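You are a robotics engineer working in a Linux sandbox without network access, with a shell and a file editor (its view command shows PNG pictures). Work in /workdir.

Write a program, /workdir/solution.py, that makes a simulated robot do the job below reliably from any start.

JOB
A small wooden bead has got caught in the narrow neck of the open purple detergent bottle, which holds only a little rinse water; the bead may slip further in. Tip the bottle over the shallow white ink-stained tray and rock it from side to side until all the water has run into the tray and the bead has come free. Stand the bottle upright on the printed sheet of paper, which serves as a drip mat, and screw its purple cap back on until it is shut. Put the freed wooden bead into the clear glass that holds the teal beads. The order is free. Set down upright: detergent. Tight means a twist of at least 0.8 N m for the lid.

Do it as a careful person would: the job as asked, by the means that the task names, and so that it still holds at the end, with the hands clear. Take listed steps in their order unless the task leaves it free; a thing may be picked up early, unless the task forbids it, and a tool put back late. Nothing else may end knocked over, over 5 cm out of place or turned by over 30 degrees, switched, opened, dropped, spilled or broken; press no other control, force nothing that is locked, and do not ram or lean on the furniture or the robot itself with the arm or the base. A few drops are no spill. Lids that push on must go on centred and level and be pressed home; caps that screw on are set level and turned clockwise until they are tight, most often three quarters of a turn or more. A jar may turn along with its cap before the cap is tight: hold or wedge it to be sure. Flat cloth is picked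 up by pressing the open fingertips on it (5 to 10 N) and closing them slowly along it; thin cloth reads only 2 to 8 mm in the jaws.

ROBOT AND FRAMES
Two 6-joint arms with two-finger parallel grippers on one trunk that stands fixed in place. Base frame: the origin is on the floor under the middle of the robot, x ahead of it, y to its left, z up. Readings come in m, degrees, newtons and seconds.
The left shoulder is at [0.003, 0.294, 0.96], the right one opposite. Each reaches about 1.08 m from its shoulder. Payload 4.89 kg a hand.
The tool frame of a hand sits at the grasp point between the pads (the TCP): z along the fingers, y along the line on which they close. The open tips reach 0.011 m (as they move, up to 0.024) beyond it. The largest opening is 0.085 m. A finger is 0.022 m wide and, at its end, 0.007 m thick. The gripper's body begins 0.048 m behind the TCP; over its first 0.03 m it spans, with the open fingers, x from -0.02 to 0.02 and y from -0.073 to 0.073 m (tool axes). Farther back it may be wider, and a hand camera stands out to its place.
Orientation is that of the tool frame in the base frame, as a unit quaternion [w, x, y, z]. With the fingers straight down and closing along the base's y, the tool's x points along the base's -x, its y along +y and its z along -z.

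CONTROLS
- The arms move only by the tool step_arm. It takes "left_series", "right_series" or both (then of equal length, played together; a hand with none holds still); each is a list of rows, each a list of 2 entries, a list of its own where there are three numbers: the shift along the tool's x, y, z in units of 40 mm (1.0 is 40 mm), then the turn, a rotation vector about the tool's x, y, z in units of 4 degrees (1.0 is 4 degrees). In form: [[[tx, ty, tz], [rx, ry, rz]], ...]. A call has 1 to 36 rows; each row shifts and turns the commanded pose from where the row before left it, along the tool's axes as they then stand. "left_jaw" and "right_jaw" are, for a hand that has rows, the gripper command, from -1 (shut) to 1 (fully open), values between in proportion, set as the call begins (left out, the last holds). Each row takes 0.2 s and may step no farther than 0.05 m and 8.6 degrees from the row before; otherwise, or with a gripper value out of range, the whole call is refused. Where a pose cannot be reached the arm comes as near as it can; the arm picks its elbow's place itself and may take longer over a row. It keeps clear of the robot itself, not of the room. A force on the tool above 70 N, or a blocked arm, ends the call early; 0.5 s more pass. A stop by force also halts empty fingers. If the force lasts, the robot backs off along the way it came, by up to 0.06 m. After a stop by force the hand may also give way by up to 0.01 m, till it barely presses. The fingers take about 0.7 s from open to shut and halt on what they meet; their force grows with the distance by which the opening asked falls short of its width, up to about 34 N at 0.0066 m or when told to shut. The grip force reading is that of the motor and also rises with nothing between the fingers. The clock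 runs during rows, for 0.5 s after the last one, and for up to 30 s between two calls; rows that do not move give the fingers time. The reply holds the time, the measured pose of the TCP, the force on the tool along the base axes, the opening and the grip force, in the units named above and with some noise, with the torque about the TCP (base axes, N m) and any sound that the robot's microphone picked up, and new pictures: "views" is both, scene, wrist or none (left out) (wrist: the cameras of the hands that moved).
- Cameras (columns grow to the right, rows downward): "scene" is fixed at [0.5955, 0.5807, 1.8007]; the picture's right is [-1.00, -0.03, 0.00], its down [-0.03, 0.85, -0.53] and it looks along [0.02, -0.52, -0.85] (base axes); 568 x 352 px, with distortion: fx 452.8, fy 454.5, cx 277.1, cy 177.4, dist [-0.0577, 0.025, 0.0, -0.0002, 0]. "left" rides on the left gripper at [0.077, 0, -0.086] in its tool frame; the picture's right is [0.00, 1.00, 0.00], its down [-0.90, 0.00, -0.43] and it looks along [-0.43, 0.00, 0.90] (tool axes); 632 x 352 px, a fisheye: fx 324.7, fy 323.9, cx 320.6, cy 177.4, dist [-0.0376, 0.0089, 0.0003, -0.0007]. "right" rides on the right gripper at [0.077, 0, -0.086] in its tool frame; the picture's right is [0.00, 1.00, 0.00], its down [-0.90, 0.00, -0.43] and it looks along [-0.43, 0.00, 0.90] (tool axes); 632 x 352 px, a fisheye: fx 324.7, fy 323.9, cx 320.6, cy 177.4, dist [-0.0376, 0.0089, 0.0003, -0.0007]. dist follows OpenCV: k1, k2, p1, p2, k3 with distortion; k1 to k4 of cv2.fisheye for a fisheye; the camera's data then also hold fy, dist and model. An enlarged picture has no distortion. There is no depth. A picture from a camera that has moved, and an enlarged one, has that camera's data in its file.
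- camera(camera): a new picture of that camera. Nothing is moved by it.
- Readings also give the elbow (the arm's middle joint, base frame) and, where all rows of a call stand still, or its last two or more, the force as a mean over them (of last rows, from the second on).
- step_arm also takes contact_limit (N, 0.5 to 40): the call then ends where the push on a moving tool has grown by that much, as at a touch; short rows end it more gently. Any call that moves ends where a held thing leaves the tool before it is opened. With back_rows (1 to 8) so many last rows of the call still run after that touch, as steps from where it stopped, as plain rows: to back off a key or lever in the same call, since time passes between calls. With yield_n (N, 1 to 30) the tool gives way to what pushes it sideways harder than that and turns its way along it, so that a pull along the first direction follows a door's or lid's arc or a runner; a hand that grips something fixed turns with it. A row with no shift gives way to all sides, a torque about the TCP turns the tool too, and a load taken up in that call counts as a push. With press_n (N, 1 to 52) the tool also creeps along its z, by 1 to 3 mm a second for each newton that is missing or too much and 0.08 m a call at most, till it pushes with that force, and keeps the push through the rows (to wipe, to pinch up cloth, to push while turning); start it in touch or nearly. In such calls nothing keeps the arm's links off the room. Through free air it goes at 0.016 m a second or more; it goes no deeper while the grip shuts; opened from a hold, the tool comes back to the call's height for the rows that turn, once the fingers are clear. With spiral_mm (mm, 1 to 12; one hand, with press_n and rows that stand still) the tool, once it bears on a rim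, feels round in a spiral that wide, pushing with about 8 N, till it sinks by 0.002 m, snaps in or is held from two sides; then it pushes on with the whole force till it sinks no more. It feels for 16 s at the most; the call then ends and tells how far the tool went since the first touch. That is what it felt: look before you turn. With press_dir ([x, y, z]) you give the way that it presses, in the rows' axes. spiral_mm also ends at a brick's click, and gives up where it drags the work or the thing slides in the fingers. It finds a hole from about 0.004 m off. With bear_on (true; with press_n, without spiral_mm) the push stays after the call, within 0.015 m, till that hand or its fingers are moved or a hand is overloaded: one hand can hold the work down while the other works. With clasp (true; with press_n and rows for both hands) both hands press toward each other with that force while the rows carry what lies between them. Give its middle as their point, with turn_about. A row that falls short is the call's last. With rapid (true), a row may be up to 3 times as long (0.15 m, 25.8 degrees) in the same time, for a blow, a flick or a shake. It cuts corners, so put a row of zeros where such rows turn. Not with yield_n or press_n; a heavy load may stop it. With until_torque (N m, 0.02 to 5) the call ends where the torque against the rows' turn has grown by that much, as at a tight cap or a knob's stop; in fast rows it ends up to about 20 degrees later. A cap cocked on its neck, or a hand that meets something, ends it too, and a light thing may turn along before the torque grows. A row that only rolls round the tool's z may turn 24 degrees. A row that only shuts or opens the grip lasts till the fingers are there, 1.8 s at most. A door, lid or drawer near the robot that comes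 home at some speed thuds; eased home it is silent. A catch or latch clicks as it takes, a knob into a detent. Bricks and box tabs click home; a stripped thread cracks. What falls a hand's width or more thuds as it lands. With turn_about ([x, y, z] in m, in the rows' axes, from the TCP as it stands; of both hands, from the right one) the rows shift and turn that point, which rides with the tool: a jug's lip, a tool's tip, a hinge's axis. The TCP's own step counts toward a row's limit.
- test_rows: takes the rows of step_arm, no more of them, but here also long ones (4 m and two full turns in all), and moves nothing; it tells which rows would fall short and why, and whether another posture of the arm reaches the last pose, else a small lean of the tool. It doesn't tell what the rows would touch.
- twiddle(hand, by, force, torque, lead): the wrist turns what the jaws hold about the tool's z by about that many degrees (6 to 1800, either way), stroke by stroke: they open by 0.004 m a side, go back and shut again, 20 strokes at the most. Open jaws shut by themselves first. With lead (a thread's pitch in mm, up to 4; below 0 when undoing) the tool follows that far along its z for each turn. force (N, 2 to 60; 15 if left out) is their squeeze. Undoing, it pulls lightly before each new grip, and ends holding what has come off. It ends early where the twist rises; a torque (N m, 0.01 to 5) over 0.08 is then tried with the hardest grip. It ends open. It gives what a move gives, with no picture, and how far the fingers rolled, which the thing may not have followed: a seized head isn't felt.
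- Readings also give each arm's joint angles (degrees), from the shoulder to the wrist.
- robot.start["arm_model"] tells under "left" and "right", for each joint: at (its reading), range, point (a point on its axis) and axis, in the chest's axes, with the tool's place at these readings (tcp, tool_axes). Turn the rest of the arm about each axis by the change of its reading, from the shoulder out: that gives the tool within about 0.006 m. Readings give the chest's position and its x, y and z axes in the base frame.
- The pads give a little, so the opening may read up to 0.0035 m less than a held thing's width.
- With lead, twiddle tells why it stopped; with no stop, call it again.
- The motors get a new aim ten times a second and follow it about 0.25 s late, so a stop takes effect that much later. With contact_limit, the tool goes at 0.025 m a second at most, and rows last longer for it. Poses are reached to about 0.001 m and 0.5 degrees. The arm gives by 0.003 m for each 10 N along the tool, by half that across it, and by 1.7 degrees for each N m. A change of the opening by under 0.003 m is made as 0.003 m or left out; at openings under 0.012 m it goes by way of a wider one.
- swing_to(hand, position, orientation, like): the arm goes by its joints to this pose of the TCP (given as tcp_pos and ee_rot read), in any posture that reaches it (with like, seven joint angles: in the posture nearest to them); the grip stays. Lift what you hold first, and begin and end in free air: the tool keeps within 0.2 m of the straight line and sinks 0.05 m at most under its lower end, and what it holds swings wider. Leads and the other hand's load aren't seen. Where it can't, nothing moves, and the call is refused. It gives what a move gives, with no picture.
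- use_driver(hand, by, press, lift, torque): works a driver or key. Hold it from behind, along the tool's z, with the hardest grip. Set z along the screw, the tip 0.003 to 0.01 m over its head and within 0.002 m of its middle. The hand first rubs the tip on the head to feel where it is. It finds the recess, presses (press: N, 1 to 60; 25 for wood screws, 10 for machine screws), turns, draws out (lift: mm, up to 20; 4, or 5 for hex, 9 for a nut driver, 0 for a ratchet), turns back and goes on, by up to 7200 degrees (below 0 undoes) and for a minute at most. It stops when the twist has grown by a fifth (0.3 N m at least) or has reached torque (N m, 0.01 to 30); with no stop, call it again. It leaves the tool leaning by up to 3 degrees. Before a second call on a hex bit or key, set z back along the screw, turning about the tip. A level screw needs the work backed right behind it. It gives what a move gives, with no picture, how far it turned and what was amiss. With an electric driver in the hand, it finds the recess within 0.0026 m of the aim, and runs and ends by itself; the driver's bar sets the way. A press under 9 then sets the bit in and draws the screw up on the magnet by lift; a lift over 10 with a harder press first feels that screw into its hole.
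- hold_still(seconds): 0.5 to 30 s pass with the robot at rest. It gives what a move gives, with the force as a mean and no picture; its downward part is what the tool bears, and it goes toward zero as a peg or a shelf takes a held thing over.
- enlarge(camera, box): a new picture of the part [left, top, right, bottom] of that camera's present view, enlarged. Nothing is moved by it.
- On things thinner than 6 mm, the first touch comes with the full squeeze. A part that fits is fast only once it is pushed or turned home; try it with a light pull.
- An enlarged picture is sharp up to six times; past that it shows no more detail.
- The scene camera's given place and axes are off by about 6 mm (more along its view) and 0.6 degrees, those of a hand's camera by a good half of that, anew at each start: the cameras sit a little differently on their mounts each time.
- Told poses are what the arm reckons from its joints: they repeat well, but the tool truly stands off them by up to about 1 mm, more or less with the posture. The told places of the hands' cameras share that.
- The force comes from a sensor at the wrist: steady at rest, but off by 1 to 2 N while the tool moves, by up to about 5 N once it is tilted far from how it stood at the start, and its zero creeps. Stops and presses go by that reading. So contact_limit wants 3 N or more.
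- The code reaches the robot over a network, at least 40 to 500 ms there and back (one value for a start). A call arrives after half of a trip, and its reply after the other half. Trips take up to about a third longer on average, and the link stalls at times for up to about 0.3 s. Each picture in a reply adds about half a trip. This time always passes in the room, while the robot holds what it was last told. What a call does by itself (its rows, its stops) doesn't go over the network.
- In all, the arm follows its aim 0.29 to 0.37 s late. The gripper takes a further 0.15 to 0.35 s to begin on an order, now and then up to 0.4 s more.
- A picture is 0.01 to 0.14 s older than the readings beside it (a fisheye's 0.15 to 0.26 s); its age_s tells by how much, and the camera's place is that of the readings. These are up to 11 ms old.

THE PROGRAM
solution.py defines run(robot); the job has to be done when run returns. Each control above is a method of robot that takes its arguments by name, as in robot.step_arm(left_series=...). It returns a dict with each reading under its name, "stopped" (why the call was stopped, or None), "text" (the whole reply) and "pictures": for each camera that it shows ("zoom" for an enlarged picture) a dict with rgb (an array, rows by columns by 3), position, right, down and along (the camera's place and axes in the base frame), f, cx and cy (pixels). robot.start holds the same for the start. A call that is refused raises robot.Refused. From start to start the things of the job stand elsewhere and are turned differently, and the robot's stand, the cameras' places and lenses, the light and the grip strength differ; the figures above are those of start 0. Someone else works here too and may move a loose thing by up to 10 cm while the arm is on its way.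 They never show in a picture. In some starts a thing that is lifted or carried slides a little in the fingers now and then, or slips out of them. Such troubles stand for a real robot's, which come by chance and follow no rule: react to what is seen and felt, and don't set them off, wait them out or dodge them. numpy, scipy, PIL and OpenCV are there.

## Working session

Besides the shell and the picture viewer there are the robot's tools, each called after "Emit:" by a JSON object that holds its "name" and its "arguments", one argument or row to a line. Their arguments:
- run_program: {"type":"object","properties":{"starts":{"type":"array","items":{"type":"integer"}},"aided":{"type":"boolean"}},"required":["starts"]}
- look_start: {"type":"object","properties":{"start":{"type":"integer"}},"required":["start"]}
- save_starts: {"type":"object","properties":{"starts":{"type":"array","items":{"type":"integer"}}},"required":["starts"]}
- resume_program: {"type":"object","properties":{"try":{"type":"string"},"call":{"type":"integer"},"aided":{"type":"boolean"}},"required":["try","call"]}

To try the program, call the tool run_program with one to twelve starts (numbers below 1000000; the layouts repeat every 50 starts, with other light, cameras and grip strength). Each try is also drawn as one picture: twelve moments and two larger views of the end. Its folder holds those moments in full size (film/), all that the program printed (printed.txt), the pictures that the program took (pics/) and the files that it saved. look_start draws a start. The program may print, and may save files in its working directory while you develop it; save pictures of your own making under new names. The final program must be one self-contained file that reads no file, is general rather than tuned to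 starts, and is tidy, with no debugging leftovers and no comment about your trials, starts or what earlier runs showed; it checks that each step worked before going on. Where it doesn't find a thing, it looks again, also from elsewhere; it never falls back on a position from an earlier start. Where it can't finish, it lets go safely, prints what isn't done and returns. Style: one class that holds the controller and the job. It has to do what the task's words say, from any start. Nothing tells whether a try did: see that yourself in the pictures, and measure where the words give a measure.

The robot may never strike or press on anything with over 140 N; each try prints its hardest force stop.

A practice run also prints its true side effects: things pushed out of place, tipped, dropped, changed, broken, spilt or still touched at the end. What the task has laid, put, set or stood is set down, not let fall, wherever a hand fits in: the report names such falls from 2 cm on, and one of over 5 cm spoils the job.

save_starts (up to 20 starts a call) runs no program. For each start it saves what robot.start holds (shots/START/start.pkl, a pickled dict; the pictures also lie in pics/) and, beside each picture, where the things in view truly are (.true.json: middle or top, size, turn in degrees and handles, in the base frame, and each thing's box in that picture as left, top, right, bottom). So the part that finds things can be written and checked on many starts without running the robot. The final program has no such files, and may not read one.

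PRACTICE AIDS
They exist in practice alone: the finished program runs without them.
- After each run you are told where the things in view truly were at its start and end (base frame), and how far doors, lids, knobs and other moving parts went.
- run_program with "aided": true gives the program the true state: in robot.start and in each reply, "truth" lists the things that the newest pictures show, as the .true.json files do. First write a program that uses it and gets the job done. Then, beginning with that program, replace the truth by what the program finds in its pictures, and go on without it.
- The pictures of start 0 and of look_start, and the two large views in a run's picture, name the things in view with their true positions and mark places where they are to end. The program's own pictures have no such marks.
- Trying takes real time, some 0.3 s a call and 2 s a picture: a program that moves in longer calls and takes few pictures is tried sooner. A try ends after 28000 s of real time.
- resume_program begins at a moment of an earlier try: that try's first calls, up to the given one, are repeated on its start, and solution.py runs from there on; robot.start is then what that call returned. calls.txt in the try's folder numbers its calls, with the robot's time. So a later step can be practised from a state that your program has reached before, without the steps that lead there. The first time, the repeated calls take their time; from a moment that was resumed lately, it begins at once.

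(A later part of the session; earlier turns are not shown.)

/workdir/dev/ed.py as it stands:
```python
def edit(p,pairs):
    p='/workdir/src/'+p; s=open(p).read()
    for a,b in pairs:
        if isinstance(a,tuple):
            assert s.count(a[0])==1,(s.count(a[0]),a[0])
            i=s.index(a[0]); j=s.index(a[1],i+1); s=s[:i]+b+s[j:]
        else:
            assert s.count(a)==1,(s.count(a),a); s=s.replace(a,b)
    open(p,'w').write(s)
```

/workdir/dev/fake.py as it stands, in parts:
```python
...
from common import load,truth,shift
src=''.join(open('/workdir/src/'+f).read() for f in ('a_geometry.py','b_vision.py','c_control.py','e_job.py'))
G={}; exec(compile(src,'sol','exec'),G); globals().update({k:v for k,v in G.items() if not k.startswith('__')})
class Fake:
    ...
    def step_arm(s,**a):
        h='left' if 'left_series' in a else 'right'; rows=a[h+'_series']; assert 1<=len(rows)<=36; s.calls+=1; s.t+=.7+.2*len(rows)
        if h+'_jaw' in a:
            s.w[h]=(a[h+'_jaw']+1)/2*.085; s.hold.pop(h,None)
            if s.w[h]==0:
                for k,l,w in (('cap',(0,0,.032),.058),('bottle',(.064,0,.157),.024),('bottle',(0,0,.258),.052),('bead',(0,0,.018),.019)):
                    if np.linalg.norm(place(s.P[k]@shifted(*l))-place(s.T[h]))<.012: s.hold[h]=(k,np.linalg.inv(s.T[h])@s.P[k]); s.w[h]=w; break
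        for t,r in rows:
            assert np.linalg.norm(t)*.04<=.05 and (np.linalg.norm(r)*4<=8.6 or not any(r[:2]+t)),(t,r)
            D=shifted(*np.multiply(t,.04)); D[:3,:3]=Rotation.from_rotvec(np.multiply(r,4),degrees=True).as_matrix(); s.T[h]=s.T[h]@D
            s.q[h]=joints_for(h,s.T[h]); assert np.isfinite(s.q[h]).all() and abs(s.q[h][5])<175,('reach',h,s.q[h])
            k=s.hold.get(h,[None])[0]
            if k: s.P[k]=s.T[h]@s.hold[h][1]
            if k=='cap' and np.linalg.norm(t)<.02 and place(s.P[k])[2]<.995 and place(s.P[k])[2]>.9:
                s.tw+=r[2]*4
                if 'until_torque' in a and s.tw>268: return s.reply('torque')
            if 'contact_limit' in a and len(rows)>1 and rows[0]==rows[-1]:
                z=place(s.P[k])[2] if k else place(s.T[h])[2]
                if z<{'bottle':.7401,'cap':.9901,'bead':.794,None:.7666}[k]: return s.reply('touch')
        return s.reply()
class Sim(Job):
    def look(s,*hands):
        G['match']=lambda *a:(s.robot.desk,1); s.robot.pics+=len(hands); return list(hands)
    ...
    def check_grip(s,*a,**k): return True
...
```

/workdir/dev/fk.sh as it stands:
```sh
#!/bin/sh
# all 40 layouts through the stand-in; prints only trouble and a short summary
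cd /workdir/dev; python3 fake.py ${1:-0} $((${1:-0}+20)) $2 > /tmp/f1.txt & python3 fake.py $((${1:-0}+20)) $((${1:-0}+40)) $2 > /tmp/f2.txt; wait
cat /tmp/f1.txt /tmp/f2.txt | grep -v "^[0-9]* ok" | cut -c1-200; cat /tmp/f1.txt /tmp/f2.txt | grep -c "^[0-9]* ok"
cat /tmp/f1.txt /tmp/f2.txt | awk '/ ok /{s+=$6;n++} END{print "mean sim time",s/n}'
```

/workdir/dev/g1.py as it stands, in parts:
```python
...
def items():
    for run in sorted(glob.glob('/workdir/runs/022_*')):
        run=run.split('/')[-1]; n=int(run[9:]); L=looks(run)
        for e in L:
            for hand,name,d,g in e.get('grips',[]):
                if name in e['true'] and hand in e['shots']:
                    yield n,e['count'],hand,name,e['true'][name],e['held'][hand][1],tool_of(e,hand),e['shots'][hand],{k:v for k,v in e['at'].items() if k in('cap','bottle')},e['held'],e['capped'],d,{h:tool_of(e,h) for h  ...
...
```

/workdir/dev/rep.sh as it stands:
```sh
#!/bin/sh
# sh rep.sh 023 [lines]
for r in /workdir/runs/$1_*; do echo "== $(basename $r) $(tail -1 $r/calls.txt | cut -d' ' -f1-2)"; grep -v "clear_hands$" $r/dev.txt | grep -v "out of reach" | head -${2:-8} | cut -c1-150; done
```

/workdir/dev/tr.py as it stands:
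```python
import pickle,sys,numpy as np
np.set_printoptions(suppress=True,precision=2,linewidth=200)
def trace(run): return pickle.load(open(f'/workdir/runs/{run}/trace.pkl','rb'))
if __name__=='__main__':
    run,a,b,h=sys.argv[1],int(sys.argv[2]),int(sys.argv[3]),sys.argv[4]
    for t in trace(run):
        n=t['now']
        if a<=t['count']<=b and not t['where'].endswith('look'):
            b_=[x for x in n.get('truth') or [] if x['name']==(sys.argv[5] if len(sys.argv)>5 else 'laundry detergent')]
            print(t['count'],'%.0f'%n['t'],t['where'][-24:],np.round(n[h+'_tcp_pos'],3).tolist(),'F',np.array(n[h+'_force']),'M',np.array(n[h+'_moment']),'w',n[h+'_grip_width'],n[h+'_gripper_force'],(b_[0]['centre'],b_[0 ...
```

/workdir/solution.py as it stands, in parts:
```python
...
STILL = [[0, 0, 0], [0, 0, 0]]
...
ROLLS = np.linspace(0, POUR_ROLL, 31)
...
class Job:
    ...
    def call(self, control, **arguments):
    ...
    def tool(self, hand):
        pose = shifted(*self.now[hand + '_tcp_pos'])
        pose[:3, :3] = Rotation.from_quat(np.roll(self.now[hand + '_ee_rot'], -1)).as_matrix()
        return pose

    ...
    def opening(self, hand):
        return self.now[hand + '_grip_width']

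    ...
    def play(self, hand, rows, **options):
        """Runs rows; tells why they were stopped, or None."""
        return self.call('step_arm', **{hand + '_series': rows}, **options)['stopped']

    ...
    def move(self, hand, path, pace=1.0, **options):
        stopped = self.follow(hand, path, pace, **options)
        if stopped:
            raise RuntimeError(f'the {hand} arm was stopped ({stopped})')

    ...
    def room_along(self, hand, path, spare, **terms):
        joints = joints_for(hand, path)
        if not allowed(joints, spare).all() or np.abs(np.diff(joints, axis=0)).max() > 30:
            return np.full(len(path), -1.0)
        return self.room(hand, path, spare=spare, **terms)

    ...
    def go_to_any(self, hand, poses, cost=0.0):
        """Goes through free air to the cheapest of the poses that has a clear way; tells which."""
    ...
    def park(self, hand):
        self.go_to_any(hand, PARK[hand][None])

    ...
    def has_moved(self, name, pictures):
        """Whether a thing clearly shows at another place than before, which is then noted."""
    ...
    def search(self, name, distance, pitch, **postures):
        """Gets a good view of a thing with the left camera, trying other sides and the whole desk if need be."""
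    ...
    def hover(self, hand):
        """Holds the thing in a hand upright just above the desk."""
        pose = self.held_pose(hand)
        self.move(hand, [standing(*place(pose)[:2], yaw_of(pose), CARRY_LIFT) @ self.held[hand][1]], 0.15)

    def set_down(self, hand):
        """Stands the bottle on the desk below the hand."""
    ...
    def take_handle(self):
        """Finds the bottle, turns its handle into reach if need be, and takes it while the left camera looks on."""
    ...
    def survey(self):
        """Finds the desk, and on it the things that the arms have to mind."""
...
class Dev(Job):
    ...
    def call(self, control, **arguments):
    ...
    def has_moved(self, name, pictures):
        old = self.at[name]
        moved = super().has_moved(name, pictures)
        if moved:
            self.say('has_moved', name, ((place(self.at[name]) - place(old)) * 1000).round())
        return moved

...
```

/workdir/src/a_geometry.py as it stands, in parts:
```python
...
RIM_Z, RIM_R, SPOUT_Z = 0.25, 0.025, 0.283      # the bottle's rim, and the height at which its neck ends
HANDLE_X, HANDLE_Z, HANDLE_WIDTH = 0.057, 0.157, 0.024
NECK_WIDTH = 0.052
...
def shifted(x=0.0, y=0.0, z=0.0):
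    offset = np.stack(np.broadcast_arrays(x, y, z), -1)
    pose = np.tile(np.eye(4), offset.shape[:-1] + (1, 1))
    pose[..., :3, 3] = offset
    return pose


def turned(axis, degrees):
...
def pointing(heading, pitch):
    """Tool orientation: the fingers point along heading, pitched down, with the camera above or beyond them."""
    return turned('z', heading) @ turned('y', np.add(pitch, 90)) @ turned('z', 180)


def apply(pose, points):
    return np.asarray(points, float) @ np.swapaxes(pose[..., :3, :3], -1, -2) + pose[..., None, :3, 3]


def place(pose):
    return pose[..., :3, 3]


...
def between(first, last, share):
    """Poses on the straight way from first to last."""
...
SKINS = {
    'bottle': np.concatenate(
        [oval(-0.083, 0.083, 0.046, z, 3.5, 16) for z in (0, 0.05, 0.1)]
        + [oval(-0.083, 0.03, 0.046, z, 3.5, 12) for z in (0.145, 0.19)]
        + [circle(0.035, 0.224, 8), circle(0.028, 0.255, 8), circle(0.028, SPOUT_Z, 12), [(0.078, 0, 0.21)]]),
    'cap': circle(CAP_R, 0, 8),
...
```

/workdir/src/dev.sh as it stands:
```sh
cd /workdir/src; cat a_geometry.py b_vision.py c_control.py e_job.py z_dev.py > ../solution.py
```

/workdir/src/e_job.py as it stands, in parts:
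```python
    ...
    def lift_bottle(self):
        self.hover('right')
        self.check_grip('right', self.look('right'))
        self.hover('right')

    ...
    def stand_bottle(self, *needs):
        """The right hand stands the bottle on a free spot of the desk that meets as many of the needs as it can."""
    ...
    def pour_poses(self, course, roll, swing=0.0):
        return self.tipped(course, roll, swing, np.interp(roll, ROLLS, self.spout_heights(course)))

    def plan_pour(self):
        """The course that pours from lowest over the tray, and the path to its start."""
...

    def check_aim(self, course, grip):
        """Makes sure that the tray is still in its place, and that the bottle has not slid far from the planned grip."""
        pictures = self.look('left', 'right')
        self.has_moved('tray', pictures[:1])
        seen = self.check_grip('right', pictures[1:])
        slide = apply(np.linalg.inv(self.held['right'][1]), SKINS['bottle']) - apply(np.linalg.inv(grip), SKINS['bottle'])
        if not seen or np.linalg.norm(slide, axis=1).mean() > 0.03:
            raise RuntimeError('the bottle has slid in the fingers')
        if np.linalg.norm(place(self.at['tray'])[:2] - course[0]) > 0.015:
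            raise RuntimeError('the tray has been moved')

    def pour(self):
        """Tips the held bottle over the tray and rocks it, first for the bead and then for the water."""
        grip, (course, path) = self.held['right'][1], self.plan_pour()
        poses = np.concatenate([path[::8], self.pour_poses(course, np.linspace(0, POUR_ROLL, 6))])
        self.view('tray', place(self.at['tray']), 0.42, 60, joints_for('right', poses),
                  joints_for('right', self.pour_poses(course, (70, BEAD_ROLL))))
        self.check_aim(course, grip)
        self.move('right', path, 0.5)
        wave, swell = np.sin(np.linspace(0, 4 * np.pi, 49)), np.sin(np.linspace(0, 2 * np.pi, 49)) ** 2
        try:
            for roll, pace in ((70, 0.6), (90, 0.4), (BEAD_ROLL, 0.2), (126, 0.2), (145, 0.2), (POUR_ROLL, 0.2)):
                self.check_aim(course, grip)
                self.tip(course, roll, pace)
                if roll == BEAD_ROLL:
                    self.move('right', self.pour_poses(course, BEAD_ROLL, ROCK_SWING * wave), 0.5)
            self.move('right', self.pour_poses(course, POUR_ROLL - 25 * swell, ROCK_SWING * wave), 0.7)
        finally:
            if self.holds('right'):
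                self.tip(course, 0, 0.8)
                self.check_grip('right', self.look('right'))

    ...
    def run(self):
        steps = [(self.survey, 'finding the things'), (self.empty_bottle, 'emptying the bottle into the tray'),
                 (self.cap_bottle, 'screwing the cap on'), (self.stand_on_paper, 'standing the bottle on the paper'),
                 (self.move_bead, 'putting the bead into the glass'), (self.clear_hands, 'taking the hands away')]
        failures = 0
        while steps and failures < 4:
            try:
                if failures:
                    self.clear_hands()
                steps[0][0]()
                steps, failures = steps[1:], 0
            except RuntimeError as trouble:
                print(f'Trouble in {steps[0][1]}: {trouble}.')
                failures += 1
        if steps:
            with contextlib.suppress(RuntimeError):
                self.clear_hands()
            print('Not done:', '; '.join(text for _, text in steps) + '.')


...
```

Emit:
{"name": "run_program", "arguments": {
  "starts": [11,27,39,16,7,21,1,13,30,35,37,38],
  "aided": true
}}

```text
start 11: the program ran to its end; ended at 393 s after 162 calls; force stops 0; side effects: none; picture: runs/024_start11/film.png
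truly, at the start (base frame, m): laundry detergent middle [0.906, 0.036, 0.881], turned 121.0 degrees; mixing tray middle [0.523, 0.19, 0.748], turned 116.0 degrees; paper sheet middle [1.011, -0.212, 0.74], its own corners [[0.835, -0.222, 0.74], [0.977, -0.385, 0.74], [1.187, -0.202, 0.74], [1.046, -0.039, 0.74]], 100% lying open; wooden bead middle [0.911, 0.027, 0.99], turned 31.0 degrees; bead jar middle [0.491, 0.386, 0.786], turned 20.0 degrees
truly, at the end (base frame, m): laundry detergent middle [1.02, -0.229, 0.882], turned -136.0 degrees; mixing tray middle [0.528, 0.181, 0.748], turned 117.0 degrees; paper sheet middle [1.032, -0.209, 0.74], its own corners [[0.857, -0.231, 0.74], [1.01, -0.384, 0.74], [1.207, -0.187, 0.74], [1.054, -0.034, 0.74]], 100% lying open; wooden bead middle [0.482, 0.378, 0.766], turned 55.0 degrees; bead jar middle [0.491, 0.386, 0.786], turned 20.0 degrees

start 27: the program ran to its end; ended at 144 s after 55 calls; force stops 0; side effects: detergent is still touched; picture: runs/024_start27/film.png
truly, at the start (base frame, m): laundry detergent middle [0.923, 0.062, 0.881], turned -72.0 degrees; mixing tray middle [0.625, 0.39, 0.748], turned -108.0 degrees; paper sheet middle [1.011, -0.212, 0.74], its own corners [[0.835, -0.222, 0.74], [0.977, -0.385, 0.74], [1.187, -0.202, 0.74], [1.046, -0.039, 0.74]], 100% lying open; wooden bead middle [0.92, 0.072, 0.99], turned -163.0 degrees; bead jar middle [0.524, 0.248, 0.786], turned -102.0 degrees
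truly, at the end (base frame, m): laundry detergent middle [0.55, 0.409, 0.916], turned -110.0 degrees; mixing tray middle [0.625, 0.39, 0.748], turned -108.0 degrees; paper sheet middle [1.011, -0.212, 0.74], its own corners [[0.835, -0.222, 0.74], [0.977, -0.385, 0.74], [1.187, -0.202, 0.74], [1.046, -0.039, 0.74]], 100% lying open; wooden bead middle [0.631, 0.369, 0.753], turned -72.0 degrees; bead jar middle [0.524, 0.248, 0.786], turned -102.0 degrees; cassette tape middle [0.297, 0.608, 0.765], turned -33.0 degrees; keepsake box lid middle [0.82, 0.594, 0.828], turned -42.0 degrees; keepsake box middle [0.82, 0.594, 0.79], turned -42.0 degrees
Trouble in emptying the bottle into the tray: the right arm was stopped (fell short).
Trouble in emptying the bottle into the tray: no free place to stand the bottle.
Trouble in emptying the bottle into the tray: no free place to stand the bottle.
Trouble in emptying the bottle into the tray: no free place to stand the bottle.
Not done: emptying the bottle into the tray; screwing the cap on; standing the bottle on the paper; putting the bead into the glass; taking the hands away.

start 39: the program ran to its end; ended at 399 s after 134 calls; force stops 0; side effects: detergent tipped; wood bead on the floor; spilled 10 ml or g; something was spilt; picture: runs/024_start39/film.png
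truly, at the start (base frame, m): laundry detergent middle [0.933, 0.059, 0.881], turned 26.0 degrees; mixing tray middle [0.759, 0.247, 0.748], turned 158.0 degrees; paper sheet middle [1.011, -0.212, 0.74], its own corners [[0.835, -0.222, 0.74], [0.977, -0.385, 0.74], [1.187, -0.202, 0.74], [1.046, -0.039, 0.74]], 100% lying open; wooden bead middle [0.924, 0.055, 0.99], turned -64.0 degrees; bead jar middle [0.517, 0.268, 0.786], turned 137.0 degrees
truly, at the end (base frame, m): laundry detergent middle [0.579, 0.37, 0.786], turned -109.0 degrees; mixing tray middle [0.762, 0.247, 0.748], turned 158.0 degrees; paper sheet middle [1.011, -0.212, 0.74], its own corners [[0.835, -0.222, 0.74], [0.977, -0.385, 0.74], [1.187, -0.202, 0.74], [1.046, -0.039, 0.74]], 100% lying open; bead jar middle [0.516, 0.268, 0.786], turned 137.0 degrees
Trouble in emptying the bottle into the tray: the right arm was stopped (stopped in row 16 (right hand): the held thing left the tool; the commanded pose is now the measured one).
Trouble in emptying the bottle into the tray: the bottle is nowhere to be seen.
Trouble in emptying the bottle into the tray: the bottle is nowhere to be seen.
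Trouble in emptying the bottle into the tray: the tray is nowhere to be seen.
Not done: emptying the bottle into the tray; screwing the cap on; standing the bottle on the paper; putting the bead into the glass; taking the hands away.

start 16: the program ran to its end; ended at 399 s after 152 calls; force stops 0; side effects: none; picture: runs/024_start16/film.png
truly, at the start (base frame, m): laundry detergent middle [0.804, -0.118, 0.881], turned 110.0 degrees; mixing tray middle [0.728, 0.14, 0.748], turned 127.0 degrees; paper sheet middle [1.011, -0.212, 0.74], its own corners [[0.835, -0.222, 0.74], [0.977, -0.385, 0.74], [1.187, -0.202, 0.74], [1.046, -0.039, 0.74]], 100% lying open; wooden bead middle [0.807, -0.127, 0.99], turned 20.0 degrees; bead jar middle [0.646, 0.333, 0.786], turned 20.0 degrees
truly, at the end (base frame, m): laundry detergent middle [1.017, -0.217, 0.882], turned -137.0 degrees; mixing tray middle [0.728, 0.14, 0.748], turned 127.0 degrees; paper sheet middle [1.015, -0.212, 0.74], its own corners [[0.839, -0.224, 0.74], [0.983, -0.385, 0.74], [1.19, -0.199, 0.74], [1.046, -0.038, 0.74]], 100% lying open; wooden bead middle [0.638, 0.333, 0.766], turned -96.0 degrees; bead jar middle [0.646, 0.333, 0.786], turned 20.0 degrees

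start 7: the program ran to its end; ended at 128 s after 50 calls; force stops 0; side effects: detergent is still touched; picture: runs/024_start7/film.png
truly, at the start (base frame, m): laundry detergent middle [0.882, -0.009, 0.881], turned 45.0 degrees; mixing tray middle [0.754, 0.378, 0.748], turned -8.0 degrees; paper sheet middle [1.047, -0.177, 0.74], its own corners [[0.87, -0.187, 0.74], [1.012, -0.35, 0.74], [1.223, -0.167, 0.74], [1.081, -0.004, 0.74]], 100% lying open; wooden bead middle [0.875, -0.016, 0.99], turned -46.0 degrees; bead jar middle [0.549, 0.309, 0.786], turned -26.0 degrees
truly, at the end (base frame, m): laundry detergent middle [0.681, 0.414, 0.985], turned -116.0 degrees; mixing tray middle [0.754, 0.378, 0.748], turned -8.0 degrees; paper sheet middle [1.047, -0.177, 0.74], its own corners [[0.87, -0.187, 0.74], [1.012, -0.35, 0.74], [1.223, -0.167, 0.74], [1.081, -0.004, 0.74]], 100% lying open; wooden bead middle [0.75, 0.411, 1.07], turned -176.0 degrees; bead jar middle [0.549, 0.309, 0.786], turned -26.0 degrees; keepsake box lid middle [0.856, 0.629, 0.828], turned -42.0 degrees; keepsake box middle [0.856, 0.629, 0.79], turned -42.0 degrees; pinned note card middle [0.896, 0.858, 1.283], turned -45.0 degrees; pinned sample card middle [0.99, 0.764, 1.283], turned -45.0 degrees; push pin middle [0.891, 0.855, 1.343], turned -45.0 degrees; pinned sample card middle [0.806, 0.948, 1.287], turned -45.0 degrees; lid middle [0.721, 0.014, 0.76], turned -45.0 degrees
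Trouble in emptying the bottle into the tray: the right arm was stopped (fell short).
Trouble in emptying the bottle into the tray: no free place to stand the bottle.
Trouble in emptying the bottle into the tray: no free place to stand the bottle.
Trouble in emptying the bottle into the tray: no free place to stand the bottle.
Not done: emptying the bottle into the tray; screwing the cap on; standing the bottle on the paper; putting the bead into the glass; taking the hands away.

start 21: the program ran to its end; ended at 422 s after 151 calls; force stops 0; side effects: none; picture: runs/024_start21/film.png
truly, at the start (base frame, m): laundry detergent middle [0.827, -0.08, 0.881], turned -97.0 degrees; mixing tray middle [0.836, 0.187, 0.748], turned -71.0 degrees; paper sheet middle [1.011, -0.212, 0.74], its own corners [[0.835, -0.222, 0.74], [0.977, -0.385, 0.74], [1.187, -0.202, 0.74], [1.046, -0.039, 0.74]], 100% lying open; wooden bead middle [0.829, -0.07, 0.99], turned 173.0 degrees; bead jar middle [0.583, 0.378, 0.786], turned -27.0 degrees
truly, at the end (base frame, m): laundry detergent middle [0.999, -0.236, 0.882], turned -128.0 degrees; mixing tray middle [0.836, 0.187, 0.748], turned -71.0 degrees; paper sheet middle [1.025, -0.214, 0.74], its own corners [[0.849, -0.221, 0.74], [0.988, -0.386, 0.74], [1.201, -0.206, 0.74], [1.062, -0.041, 0.74]], 100% lying open; wooden bead middle [0.587, 0.377, 0.767], turned -119.0 degrees; bead jar middle [0.583, 0.378, 0.786], turned -27.0 degrees

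start 1: the program ran to its end; ended at 113 s after 46 calls; force stops 0; side effects: detergent is still touched; detergent does not stay where it was left; wood bead does not stay where it was left; picture: runs/024_start1/film.png
truly, at the start (base frame, m): laundry detergent middle [0.832, 0.126, 0.881], turned 161.0 degrees; mixing tray middle [0.592, 0.238, 0.748], turned 89.0 degrees; paper sheet middle [1.047, -0.177, 0.74], its own corners [[0.87, -0.187, 0.74], [1.012, -0.35, 0.74], [1.223, -0.167, 0.74], [1.081, -0.004, 0.74]], 100% lying open; wooden bead middle [0.841, 0.123, 0.99], turned 71.0 degrees; bead jar middle [0.635, 0.431, 0.786], turned 171.0 degrees
truly, at the end (base frame, m): laundry detergent middle [0.599, 0.207, 0.944], turned -178.0 degrees; mixing tray middle [0.592, 0.238, 0.748], turned 89.0 degrees; paper sheet middle [1.047, -0.177, 0.74], its own corners [[0.87, -0.187, 0.74], [1.012, -0.35, 0.74], [1.223, -0.167, 0.74], [1.081, -0.004, 0.74]], 100% lying open; wooden bead middle [0.607, 0.246, 1.046], turned 96.0 degrees; bead jar middle [0.635, 0.431, 0.786], turned 171.0 degrees; lid middle [0.721, 0.014, 0.76], turned -45.0 degrees; keepsake box lid middle [0.856, 0.629, 0.828], turned -42.0 degrees; keepsake box middle [0.856, 0.629, 0.79], turned -42.0 degrees
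Trouble in emptying the bottle into the tray: the right arm was stopped (fell short).
Trouble in emptying the bottle into the tray: no free place to stand the bottle.
Trouble in emptying the bottle into the tray: no free place to stand the bottle.
Trouble in emptying the bottle into the tray: no free place to stand the bottle.
Not done: emptying the bottle into the tray; screwing the cap on; standing the bottle on the paper; putting the bead into the glass; taking the hands away.

start 13: the program ran to its end; ended at 379 s after 153 calls; force stops 0; side effects: none; picture: runs/024_start13/film.png
truly, at the start (base frame, m): laundry detergent middle [0.984, 0.079, 0.881], turned 33.0 degrees; mixing tray middle [0.824, 0.166, 0.748], turned -143.0 degrees; paper sheet middle [1.082, -0.212, 0.74], its own corners [[0.906, -0.222, 0.74], [1.047, -0.385, 0.74], [1.258, -0.202, 0.74], [1.116, -0.039, 0.74]], 100% lying open; wooden bead middle [0.976, 0.074, 0.99], turned -57.0 degrees; bead jar middle [0.741, 0.349, 0.786], turned -53.0 degrees
truly, at the end (base frame, m): laundry detergent middle [1.08, -0.213, 0.882], turned -149.0 degrees; mixing tray middle [0.824, 0.166, 0.748], turned -143.0 degrees; paper sheet middle [1.085, -0.211, 0.74], its own corners [[0.908, -0.221, 0.74], [1.049, -0.384, 0.74], [1.261, -0.202, 0.74], [1.12, -0.039, 0.74]], 100% lying open; wooden bead middle [0.739, 0.343, 0.767], turned -112.0 degrees; bead jar middle [0.741, 0.349, 0.786], turned -53.0 degrees

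start 30: the program ran to its end; ended at 415 s after 150 calls; force stops 0; side effects: none; picture: runs/024_start30/film.png
truly, at the start (base frame, m): laundry detergent middle [0.833, 0.047, 0.881], turned 149.0 degrees; mixing tray middle [0.68, 0.214, 0.748], turned 149.0 degrees; paper sheet middle [1.011, -0.212, 0.74], its own corners [[0.835, -0.222, 0.74], [0.977, -0.385, 0.74], [1.187, -0.202, 0.74], [1.046, -0.039, 0.74]], 100% lying open; wooden bead middle [0.841, 0.041, 0.99], turned 58.0 degrees; bead jar middle [0.528, 0.147, 0.786], turned -41.0 degrees
truly, at the end (base frame, m): laundry detergent middle [1.007, -0.222, 0.882], turned -131.0 degrees; mixing tray middle [0.68, 0.214, 0.748], turned 149.0 degrees; paper sheet middle [1.024, -0.203, 0.74], its own corners [[0.848, -0.211, 0.74], [0.987, -0.376, 0.74], [1.2, -0.196, 0.74], [1.061, -0.031, 0.74]], 100% lying open; wooden bead middle [0.521, 0.129, 0.766], turned -96.0 degrees; bead jar middle [0.528, 0.147, 0.786], turned -41.0 degrees

start 35: the program ran to its end; ended at 117 s after 45 calls; force stops 0; side effects: detergent tipped; detergent is still touched; picture: runs/024_start35/film.png
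truly, at the start (base frame, m): laundry detergent middle [0.89, -0.104, 0.881], turned -58.0 degrees; mixing tray middle [0.728, 0.278, 0.748], turned 135.0 degrees; paper sheet middle [1.047, -0.247, 0.74], its own corners [[0.87, -0.258, 0.74], [1.012, -0.421, 0.74], [1.223, -0.237, 0.74], [1.081, -0.074, 0.74]], 100% lying open; wooden bead middle [0.885, -0.095, 0.99], turned -148.0 degrees; bead jar middle [0.528, 0.26, 0.786], turned -93.0 degrees
truly, at the end (base frame, m): laundry detergent middle [0.734, 0.206, 0.92], turned -163.0 degrees; mixing tray middle [0.728, 0.278, 0.748], turned 135.0 degrees; paper sheet middle [1.047, -0.247, 0.74], its own corners [[0.87, -0.258, 0.74], [1.012, -0.421, 0.74], [1.223, -0.237, 0.74], [1.081, -0.074, 0.74]], 100% lying open; wooden bead middle [0.753, 0.281, 0.997], turned 127.0 degrees; bead jar middle [0.528, 0.26, 0.786], turned -93.0 degrees; keepsake box lid middle [0.856, 0.559, 0.828], turned -42.0 degrees; keepsake box middle [0.856, 0.559, 0.79], turned -42.0 degrees; lid middle [0.721, -0.057, 0.76], turned -45.0 degrees
Trouble in emptying the bottle into the tray: the right arm was stopped (fell short).
Trouble in emptying the bottle into the tray: no free place to stand the bottle.
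Trouble in emptying the bottle into the tray: no free place to stand the bottle.
Trouble in emptying the bottle into the tray: no free place to stand the bottle.
Not done: emptying the bottle into the tray; screwing the cap on; standing the bottle on the paper; putting the bead into the glass; taking the hands away.

start 37: the program ran to its end; ended at 137 s after 48 calls; force stops 0; side effects: detergent tipped; detergent is still touched; picture: runs/024_start37/film.png
truly, at the start (base frame, m): laundry detergent middle [0.82, -0.053, 0.881], turned 23.0 degrees; mixing tray middle [0.689, 0.367, 0.748], turned -163.0 degrees; paper sheet middle [1.011, -0.212, 0.74], its own corners [[0.835, -0.222, 0.74], [0.977, -0.385, 0.74], [1.187, -0.202, 0.74], [1.046, -0.039, 0.74]], 100% lying open; wooden bead middle [0.81, -0.057, 0.99], turned -67.0 degrees; bead jar middle [0.525, 0.26, 0.786], turned 104.0 degrees
truly, at the end (base frame, m): laundry detergent middle [0.576, 0.352, 0.986], turned -85.0 degrees; mixing tray middle [0.689, 0.367, 0.748], turned -163.0 degrees; paper sheet middle [1.011, -0.212, 0.74], its own corners [[0.835, -0.222, 0.74], [0.977, -0.385, 0.74], [1.187, -0.202, 0.74], [1.046, -0.039, 0.74]], 100% lying open; wooden bead middle [0.651, 0.389, 1.057], turned 167.0 degrees; bead jar middle [0.525, 0.256, 0.786], turned 105.0 degrees; keepsake box lid middle [0.82, 0.594, 0.828], turned -42.0 degrees; lid middle [0.686, -0.021, 0.76], turned -45.0 degrees; keepsake box middle [0.82, 0.594, 0.79], turned -42.0 degrees
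Trouble in emptying the bottle into the tray: the right arm was stopped (fell short).
Trouble in emptying the bottle into the tray: no free place to stand the bottle.
Trouble in emptying the bottle into the tray: no free place to stand the bottle.
Trouble in emptying the bottle into the tray: no free place to stand the bottle.
Not done: emptying the bottle into the tray; screwing the cap on; standing the bottle on the paper; putting the bead into the glass; taking the hands away.

start 38: the program ran to its end; ended at 108 s after 45 calls; force stops 0; side effects: detergent is still touched; picture: runs/024_start38/film.png
truly, at the start (base frame, m): laundry detergent middle [0.904, -0.008, 0.881], turned 158.0 degrees; mixing tray middle [0.638, 0.081, 0.748], turned 50.0 degrees; paper sheet middle [1.011, -0.212, 0.74], its own corners [[0.835, -0.222, 0.74], [0.977, -0.385, 0.74], [1.187, -0.202, 0.74], [1.046, -0.039, 0.74]], 100% lying open; wooden bead middle [0.913, -0.012, 0.99], turned 68.0 degrees; bead jar middle [0.528, 0.257, 0.786], turned -16.0 degrees
truly, at the end (base frame, m): laundry detergent middle [0.629, -0.008, 0.941], turned 166.0 degrees; mixing tray middle [0.638, 0.081, 0.748], turned 50.0 degrees; paper sheet middle [1.011, -0.212, 0.74], its own corners [[0.835, -0.222, 0.74], [0.977, -0.385, 0.74], [1.187, -0.202, 0.74], [1.046, -0.039, 0.74]], 100% lying open; wooden bead middle [0.668, 0.048, 1.026], turned 87.0 degrees; bead jar middle [0.528, 0.257, 0.786], turned -16.0 degrees; lid middle [0.714, 0.024, 0.76], turned -17.0 degrees; keepsake box lid middle [0.82, 0.594, 0.828], turned -42.0 degrees; keepsake box middle [0.82, 0.594, 0.79], turned -42.0 degrees
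Trouble in emptying the bottle into the tray: the right arm was stopped (fell short).
Trouble in emptying the bottle into the tray: no free place to stand the bottle.
Trouble in emptying the bottle into the tray: no free place to stand the bottle.
Trouble in emptying the bottle into the tray: no free place to stand the bottle.
Not done: emptying the bottle into the tray; screwing the cap on; standing the bottle on the paper; putting the bead into the glass; taking the hands away.
```

```bash
cd /workdir/dev; sh rep.sh 024 7 | cut -c1-220; for r in 7 1; do python3 - <<EOF
from tr import *
for t in trace('024_start$r')[-16:]:
    n=t['now']; print(t['count'],t['where'][-30:],n['stopped'],n['right_tcp_pos'],n['right_joint angles'],n['right_grip_width'],n['right_force'],[l for l in n['text'].split('\n') if 'reach' in l or 'row' in l][:1])
EOF
done | cut -c1-330
```

```text
== 024_start1 46 113.2
[34 82s] MOVED bottle right [-15.  -0.  -7.] tilt 4 empty_bottle/lift_bottle/hover
[35 82s] GRIP right bottle  [ 3. -1.  8.]
[37 93s] MOVED bottle right [-1. -7. -2.] tilt 1 empty_bottle/pour/view/go_to_any
[43 106s] MOVED bottle right [ -8. -36. -31.] tilt 68 empty_bottle/pour/tip
[45 106s] GRIP right bottle  [12.  4.  4.]
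[46 113s] MOVED bottle right [11. -9. -1.] tilt 15 empty_bottle/pour/tip
== 024_start11 162 392.7
[109 276s] tight True -108 1.06 0.2487 spirals 0
[118 295s] MOVED bottle right [-5. -0. -3.] tilt 4 stand_on_paper/lift_bottle/hover
[121 310s] MOVED bottle right [-4.  1. -3.] tilt 9 and_on_paper/carry_to_paper/carry_to_any
[125 316s] MOVED paper None [4. 3. 0.] tilt None stand_on_paper/set_down/touch_down
[126 318s] MOVED paper None [17.  0.  0.] tilt None stand_on_paper/set_down/let_go/set_jaws
[135 338s] roll bead [0.057 0.019 0.013]
[141 351s] MOVED tray None [ 6. -8.  0.] tilt 0 e_bead/roll_bead_inward/roll_bead_inward
== 024_start13 153 379.4
[59 138s] GRIP right bottle  [ 1. -3. -7.]
[110 277s] tight True -102 1.06 0.2479 spirals 0
== 024_start16 152 398.4
[4 7s] OFF tray [-14.   6.   0.] 0 0.53
[4 7s] OFF glass [-10.   2.   0.] 0 0.75
[18 51s] MOVED bottle left [ 4. -1.  4.] tilt 0 empty_bottle/take_handle/turn_bottle
[40 109s] MOVED bottle right [-16.   1. -13.] tilt 16 empty_bottle/pour
[43 117s] MOVED bottle right [ 4. -3.  2.] tilt 72 empty_bottle/pour/tip
[99 273s] TEXT cap_bottle/seat_cap ['stopped in row 10 (left hand): it sank and bears again, or is held from two sides; the commanded pose is now the 
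[109 292s] tight True -108 1.01 0.249 spirals 1
== 024_start21 151 422.2
[60 168s] MOVED bottle right [20. -3. -6.] tilt 150 empty_bottle/pour
[63 185s] MOVED bottle right [-22.   1.   0.] tilt 0 empty_bottle/pour/tip
[97 271s] GRIP left cap kept [ 1. -0.  1.]
[100 284s] TEXT cap_bottle/seat_cap ['stopped in row 10 (left hand): it sank and bears again, or is held from two sides; the commanded pose is now the
[108 301s] tight True -101 1.02 0.2476 spirals 1
[115 319s] MOVED bottle right [-18.  -5.  -2.] tilt 0 stand_on_paper/lift_bottle/hover
[118 328s] MOVED bottle right [-10.   3.  -9.] tilt 10 rry_to_paper/carry_to_any/view/go_to_any
== 024_start27 55 143.9
[18 52s] MOVED bottle left [ 3. -3.  4.] tilt 2 empty_bottle/take_handle/turn_bottle
[44 115s] MOVED bottle right [-1.  8. -4.] tilt 72 empty_bottle/pour/tip
[51 133s] MOVED bottle right [  9.  40. -27.] tilt 103 empty_bottle/pour
[53 133s] GRIP right bottle  [ 14. -24.  -1.]
== 024_start30 150 414.6
[59 165s] MOVED bottle right [13.  4. -2.] tilt 150 empty_bottle/pour
[62 183s] MOVED bottle right [-28.   0. -10.] tilt 13 empty_bottle/pour/tip
[100 291s] TEXT cap_bottle/seat_cap ['stopped in row 10 (left hand): it sank and bears again, or is held from two sides; the commanded pose is now the
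[107 305s] tight True -99 1.01 0.2477 spirals 1
[122 348s] MOVED bottle right [-5.  1. -3.] tilt 6 stand_on_paper/set_down/hover
[124 354s] MOVED paper None [13.  9.  0.] tilt None stand_on_paper/set_down/let_go/set_jaws
== 024_start35 45 117.3
[42 111s] MOVED bottle right [ -1. -24. -13.] tilt 70 empty_bottle/pour/tip
[44 111s] GRIP right bottle  [ 7. -6. -5.]
[45 117s] MOVED bottle right [ -1. -14.  -9.] tilt 38 empty_bottle/pour/tip
== 024_start37 48 136.4
[18 56s] MOVED bottle left [ 3. -3.  3.] tilt 1 empty_bottle/take_handle/turn_bottle
[45 129s] MOVED bottle right [ -7.  37. -26.] tilt 72 empty_bottle/pour/tip
[47 129s] GRIP right bottle  [ 5.  4. -3.]
== 024_start38 45 107.8
[33 79s] MOVED bottle right [-19.  -4.   2.] tilt 0 empty_bottle/lift_bottle/hover
[42 102s] MOVED bottle right [ -5. -34. -20.] tilt 70 empty_bottle/pour/tip
[42 102s] MOVED cap None [28. 45.  0.] tilt 0 empty_bottle/pour/tip
[44 102s] GRIP right bottle  [ 1.  7. -2.]
[45 108s] MOVED bottle right [-1. -9. -9.] tilt 31 empty_bottle/pour/tip
== 024_start39 134 398.8
[18 48s] MOVED bottle left [4. 2. 6.] tilt 1 empty_bottle/take_handle/turn_bottle
[42 108s] GRIP right bottle  [-2. -1.  7.]
[43 112s] TEXT empty_bottle/pour ['stopped in row 16 (right hand): the held thing left the tool; the commanded pose is now the measured one']
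[43 112s] MOVED bottle right [-232. -113. -118.] tilt 86 empty_bottle/pour
[44 115s] TEXT clear_hands/clear_hands/let_go/set_jaws ['heard: thud, thud']
[49 132s] MISS tray 0.33
[54 148s] MISS bottle 0.33
== 024_start7 50 128.3
[43 114s] MOVED bottle right [-2.  5. -1.] tilt 70 empty_bottle/pour/tip
[46 119s] MOVED bottle right [ -2.  48. -33.] tilt 91 empty_bottle/pour/tip
[48 119s] GRIP right bottle  [-8.  8.  9.]
31 /grip_handle/close_on/set_jaws None [0.7943, 0.0958, 0.897] [24.8, 49.9, 0.0, 73.6, 28.3, -83.6, -0.8] 0.0235 [-1.5, -1.0, -0.8] []Traceback (most recent call last):
  File "<stdin>", line 3, in <module>
KeyError: 'right_tcp_pos'
Traceback (most recent call last):
  File "<stdin>", line 3, in <module>
KeyError: 'right_tcp_pos'
```

```bash
cd /workdir/dev; PYTHONPATH=. python3 - <<'EOF'
from ed import edit
edit('a_geometry.py',[("HANDLE_X, HANDLE_Z, HANDLE_WIDTH = 0.057,","HANDLE_X, HANDLE_Z, HANDLE_WIDTH = 0.066,")])
EOF
cat > x_grip.py <<'EOF'

class X(Dev):
    def rel(self, tag):
        self.call('camera', camera='right')
        t = self.true['bottle']
        p = place(np.linalg.inv(self.tool('right')) @ shifted(*t['centre']))
        h = place(np.linalg.inv(self.tool('right')) @ shifted(*t['centre']))
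        return f"{tag}{(p*1000).round().astype(int).tolist()}w{self.opening('right')*1000:.1f}"
    def run(self):
        global HANDLE_GRIP
        self.survey()
        for x in (0.062, 0.065, 0.068, 0.071, 0.075):
            HANDLE_GRIP = shifted(x, 0, HANDLE_Z) @ pointing(180, 5)
            self.take_handle()
            out = [self.rel('grip')]
            self.park('left')
            self.hover('right')
            up = shifted(z=0.12) @ self.tool('right')
            self.move('right', [up], 0.5)
            out.append(self.rel('up'))
            self.move('right', up @ turned('z', np.linspace(0, 75, 10)), 0.6)
            out.append(self.rel('75'))
            for amp in (0.04, 0.09):
                d = (self.tool('right')[2, :3] * amp / 0.04)
                self.play('right', [[d.tolist(), [0, 0, 0]], STILL, [(-d).tolist(), [0, 0, 0]], STILL] * 2, rapid=True)
                out.append(self.rel('shake'))
            self.move('right', up @ turned('z', np.linspace(75, 0, 10)), 0.6)
            out.append(self.rel('back'))
            print(x, *out, self.now['right_force'][2])
            self.set_down('right')

def run(robot):
    X(robot).run()
EOF
sh ../src/dev.sh; cat x_grip.py >> ../solution.py
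```

```text
(no output)
```

Emit:
{"name": "run_program", "arguments": {
  "starts": [8,34,36],
  "aided": true
}}

```text
start 8: the program ran to its end; ended at 353 s after 154 calls; force stops 0; side effects: none; picture: runs/025_start8/film.png
truly, at the start (base frame, m): laundry detergent middle [0.912, -0.07, 0.881], turned -121.0 degrees; mixing tray middle [0.839, 0.285, 0.748], turned 66.0 degrees; paper sheet middle [1.082, -0.212, 0.74], its own corners [[0.906, -0.222, 0.74], [1.048, -0.385, 0.74], [1.258, -0.202, 0.74], [1.116, -0.039, 0.74]], 100% lying open; wooden bead middle [0.917, -0.062, 0.99], turned 149.0 degrees; bead jar middle [0.559, 0.243, 0.786], turned -116.0 degrees
truly, at the end (base frame, m): laundry detergent middle [0.911, -0.072, 0.881], turned -122.0 degrees; mixing tray middle [0.839, 0.285, 0.748], turned 66.0 degrees; paper sheet middle [1.082, -0.212, 0.74], its own corners [[0.906, -0.222, 0.74], [1.048, -0.385, 0.74], [1.258, -0.202, 0.74], [1.116, -0.039, 0.74]], 100% lying open; wooden bead middle [0.92, -0.081, 0.99], turned 143.0 degrees; bead jar middle [0.559, 0.243, 0.786], turned -116.0 degrees; lid middle [0.757, -0.021, 0.76], turned -45.0 degrees
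0.062 grip[-10, 0, 63]w23.5 up[-11, 1, 63]w23.5 75[-10, 0, 63]w23.5 shake[-11, 0, 63]w23.5 shake[-11, 0, 63]w23.5 back[-10, 1, 64]w23.5 -2.5
0.065 grip[-10, 2, 65]w24.0 up[-10, 2, 65]w23.5 75[-10, 1, 66]w23.5 shake[-10, 1, 65]w23.5 shake[-10, 0, 66]w23.5 back[-10, 1, 66]w23.5 -2.8
0.068 grip[-8, 0, 69]w24.0 up[-9, 0, 69]w24.0 75[-9, 1, 69]w24.0 shake[-9, 0, 69]w24.0 shake[-10, 0, 69]w24.0 back[-9, 0, 70]w24.0 -2.7
0.071 grip[-10, 0, 73]w24.0 up[-9, 0, 73]w24.0 75[-10, 0, 73]w24.0 shake[-10, 0, 73]w24.0 shake[-10, -1, 73]w24.0 back[-10, -1, 72]w24.0 -2.5
0.075 grip[-9, 0, 76]w24.0 up[-9, 0, 76]w24.0 75[-9, 1, 76]w24.0 shake[-9, 0, 76]w24.0 shake[-9, 0, 76]w24.0 back[-9, 1, 76]w24.0 -2.6

start 34: the program ran to its end; ended at 374 s after 152 calls; force stops 0; side effects: none; picture: runs/025_start34/film.png
truly, at the start (base frame, m): laundry detergent middle [0.829, -0.049, 0.881], turned -163.0 degrees; mixing tray middle [0.633, 0.09, 0.748], turned -114.0 degrees; paper sheet middle [1.011, -0.212, 0.74], its own corners [[0.835, -0.222, 0.74], [0.977, -0.385, 0.74], [1.187, -0.202, 0.74], [1.046, -0.039, 0.74]], 100% lying open; wooden bead middle [0.838, -0.046, 0.99], turned 107.0 degrees; bead jar middle [0.691, 0.261, 0.786], turned 21.0 degrees
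truly, at the end (base frame, m): laundry detergent middle [0.829, -0.058, 0.881], turned -162.0 degrees; mixing tray middle [0.633, 0.09, 0.748], turned -114.0 degrees; paper sheet middle [1.011, -0.212, 0.74], its own corners [[0.835, -0.222, 0.74], [0.977, -0.385, 0.74], [1.187, -0.202, 0.74], [1.046, -0.039, 0.74]], 100% lying open; wooden bead middle [0.825, -0.071, 0.99], turned 82.0 degrees; bead jar middle [0.691, 0.261, 0.786], turned 21.0 degrees; lid middle [0.686, -0.021, 0.76], turned -45.0 degrees
0.062 grip[-9, 1, 62]w23.7 up[-10, 0, 62]w23.7 75[-10, 1, 62]w23.7 shake[-10, 0, 62]w23.7 shake[-10, 1, 62]w23.7 back[-10, 1, 62]w23.7 -3.3
0.065 grip[-10, 0, 66]w23.7 up[-11, 0, 66]w23.7 75[-10, 0, 66]w23.7 shake[-10, 1, 67]w23.7 shake[-10, 1, 66]w23.7 back[-10, 1, 66]w23.7 -3.5
0.068 grip[-9, 0, 68]w24.0 up[-10, 1, 68]w24.0 75[-9, 1, 68]w24.0 shake[-10, 1, 69]w24.0 shake[-9, 1, 68]w24.0 back[-11, 0, 68]w24.0 -3.8
0.071 grip[-9, 0, 71]w24.0 up[-9, 0, 72]w24.0 75[-9, 1, 72]w24.0 shake[-8, 1, 72]w24.0 shake[-9, 0, 71]w24.0 back[-9, 1, 72]w24.0 -4.0
0.075 grip[-9, 0, 76]w24.0 up[-8, 0, 76]w24.0 75[-8, 0, 76]w24.0 shake[-8, 0, 76]w24.0 shake[-8, 0, 76]w24.0 back[-8, 0, 77]w24.0 -3.6

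start 36: the program ran to its end; ended at 398 s after 154 calls; force stops 0; side effects: none; picture: runs/025_start36/film.png
truly, at the start (base frame, m): laundry detergent middle [0.937, 0.032, 0.881], turned -119.0 degrees; mixing tray middle [0.724, 0.334, 0.748], turned 101.0 degrees; paper sheet middle [1.011, -0.212, 0.74], its own corners [[0.835, -0.222, 0.74], [0.977, -0.385, 0.74], [1.187, -0.202, 0.74], [1.046, -0.039, 0.74]], 100% lying open; wooden bead middle [0.942, 0.041, 0.99], turned 151.0 degrees; bead jar middle [0.357, 0.32, 0.786], turned -151.0 degrees
truly, at the end (base frame, m): laundry detergent middle [0.939, 0.023, 0.881], turned -117.0 degrees; mixing tray middle [0.724, 0.334, 0.748], turned 101.0 degrees; paper sheet middle [1.011, -0.212, 0.74], its own corners [[0.835, -0.222, 0.74], [0.977, -0.385, 0.74], [1.187, -0.202, 0.74], [1.046, -0.039, 0.74]], 100% lying open; wooden bead middle [0.949, 0.017, 0.99], turned 77.0 degrees; bead jar middle [0.357, 0.32, 0.786], turned -151.0 degrees; lid middle [0.686, -0.021, 0.76], turned -45.0 degrees
0.062 grip[-10, 0, 63]w23.5 up[-10, 0, 63]w23.5 75[-9, 0, 64]w23.5 shake[-9, 0, 63]w23.5 shake[-9, 0, 63]w23.5 back[-10, 1, 63]w23.5 -2.9
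0.065 grip[-10, 0, 65]w24.1 up[-10, 0, 65]w23.5 75[-9, -1, 65]w23.5 shake[-10, -1, 66]w23.5 shake[-10, 0, 65]w23.5 back[-10, 0, 65]w23.5 -2.7
0.068 grip[-10, 1, 69]w24.1 up[-9, 0, 69]w24.1 75[-9, 0, 69]w24.1 shake[-8, -1, 69]w24.1 shake[-8, 0, 69]w24.1 back[-9, 1, 69]w24.1 -3.4
0.071 grip[-9, 1, 72]w24.1 up[-10, 1, 72]w24.1 75[-9, 0, 72]w24.1 shake[-9, -1, 72]w24.1 shake[-9, 0, 72]w24.1 back[-10, 1, 72]w24.1 -3.3
0.075 grip[-9, 1, 76]w24.1 up[-9, 1, 76]w24.1 75[-8, 0, 75]w24.1 shake[-8, 0, 75]w24.1 shake[-8, 0, 76]w24.1 back[-9, 1, 75]w24.1 -3.5
```

```bash
cd /workdir/dev; python3 - <<'EOF'
from tr import *
for r in (1,7,27,35,37,38):
    t=trace(f'024_start{r}')[-1]; n=t['now']
    print(r,t['count'],t['where'][-20:],n['stopped'],n['right_tcp_pos'],n['right_joint angles'],n['right_grip_width'],[l[:200] for l in n['text'].split('\n') if 'reach' in l or 'row' in l][:1])
EOF
```

```text
1 46 mpty_bottle/pour/tip None [0.5504, 0.1912, 0.9772] [58.5, 92.5, 0.0, 9.4, 172.7, -163.9, -173.8] 0.0218 ['right hand out of reach, approached as far as the arm can: row 24 (row 24: joint 3, 6 at its end (1 is at the shoulder); short by 0.004 m and 3.0 degrees)']
7 50 mpty_bottle/pour/tip None [0.6513, 0.3769, 1.0189] [31.5, 82.3, 0.0, 3.5, 46.4, -11.6, 77.6] 0.022 ['right hand out of reach, approached as far as the arm can: row 10 (row 10: joint 3 at its end (1 is at the shoulder); short by 0.005 m and 1.0 degrees)']
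27 55 mpty_bottle/pour/tip None [0.5243, 0.3673, 0.9357] [35.3, 80.3, 0.0, 8.7, -6.7, -7.9, 15.2] 0.0235 ['right hand out of reach, approached as far as the arm can: row 15 (row 15: joint 3 at its end (1 is at the shoulder); short by 0.009 m and 3.0 degrees)']
35 45 mpty_bottle/pour/tip None [0.7005, 0.1913, 0.9578] [49.2, 80.1, 0.0, 3.1, -21.0, -155.3, -24.8] 0.0227 ['right hand out of reach, approached as far as the arm can: row 17 (row 17: joint 3 at its end (1 is at the shoulder); short by 0.008 m and 4.0 degrees)']
37 48 mpty_bottle/pour/tip None [0.5798, 0.3123, 1.0226] [30.0, 72.6, 0.0, 40.7, 156.9, -7.4, 175.3] 0.0223 ['right hand out of reach, approached as far as the arm can: row 20 (row 20: joint 6 at its end (1 is at the shoulder); short by 0.013 m and 6.0 degrees)']
38 45 mpty_bottle/pour/tip None [0.5915, 0.0039, 0.9902] [47.4, 58.2, 0.0, 79.9, 178.1, -169.6, -160.6] 0.0216 ['right hand out of reach, approached as far as the arm can: row 19 (row 19: joint 5 at its end (1 is at the shoulder); short by 0.017 m and 6.0 degrees)']
```

```bash
cd /workdir/dev; PYTHONPATH=. python3 - <<'EOF'
from ed import edit
edit('a_geometry.py',[("HANDLE_X, HANDLE_Z, HANDLE_WIDTH = 0.066,","HANDLE_X, HANDLE_Z, HANDLE_WIDTH = 0.07,")])
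edit('e_job.py',[
(("    def check_aim(self","    def pour(self):"),'''    def check_aim(self, course):
        """Makes sure that the tray is still in its place, and that the bottle has not slid too far to go on."""
        pictures, held = self.look('left', 'right'), self.held['right']
        if self.has_moved('tray', pictures[:1]):
            raise RuntimeError('the tray has been moved')
        seen = self.check_grip('right', pictures[1:])
        slide = apply(HANDLE_GRIP @ np.linalg.inv(self.held['right'][1]), SKINS['bottle']) - SKINS['bottle']
        if (not seen or np.linalg.norm(slide, axis=1).mean() > 0.03
                or self.room_along('right', self.pour_poses(course, ROLLS), 0).min() < 0):
            self.held['right'] = held       # so that the hand goes back the way it came
            raise RuntimeError('the bottle has slid in the fingers')

'''),
("grip, (course, path) = self.held['right'][1], self.plan_pour()","course, path = self.plan_pour()"),
("""        self.check_aim(course, grip)
        self.move('right', path, 0.5)""","""        self.check_aim(course)
        self.move('right', path, 0.5)"""),
("self.check_aim(course, grip)","self.check_aim(course)"),
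("failures < 4","failures < 5"),
])
EOF
sed -i 's/(.064,0,.157)/(.07,0,.157)/' fake.py; sh fk.sh
cat > x_rest.py <<'EOF'

class X(Dev):
    def weigh(self):
        self.go_to_any('right', (shifted(0.6, -0.2, 1.15) @ pointing(10, 0))[None])
        self.call('hold_still', seconds=1)
        r = self.call('hold_still', seconds=6)
        return [v for k, v in r.items() if 'right' in k and ('force' in k or 'moment' in k)]
    def run(self):
        self.survey(); self.search('tray', .35, 75)
        print('empty hand', self.weigh())
        self.take_handle(); self.lift_bottle(); self.pour()
        self.park('left')
        up = shifted(z=0.1) @ self.tool('right')
        self.move('right', [up], 0.5)
        self.held['right'], held = ('bottle', self.held['right'][1]), self.held['right']
        home = shifted(0.6, -0.2, 1.15) @ pointing(10, 0)
        self.move('right', [between(up, home, s) for s in np.linspace(0, 1, 10)], 0.5)
        print('after pour', self.weigh())
        for side in (1, -1):
            self.move('right', home @ turned('z', np.linspace(0, side * 165, 30)), 0.8)
            a = np.linspace(0, 6 * np.pi, 120)
            self.move('right', home @ turned('y', 28 * np.sin(a)) @ turned('z', side * (150 + 15 * np.cos(a))), 0.8)
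            for axis in (2, 1, 0):
                d = (self.tool('right')[axis, :3] * 0.06 / 0.04)
                self.play('right', [[d.tolist(), [0, 0, 0]], [(-d).tolist(), [0, 0, 0]]] * 8, rapid=True)
            self.move('right', home @ turned('z', np.linspace(side * 165, 0, 30)), 0.8)
        print('after shaking', self.weigh())
        self.stand_bottle()
        print('empty hand', self.weigh())

def run(robot):
    X(robot).run()
EOF
sh ../src/dev.sh; cat x_rest.py >> ../solution.py
```

```text
40
mean sim time 307.65
```

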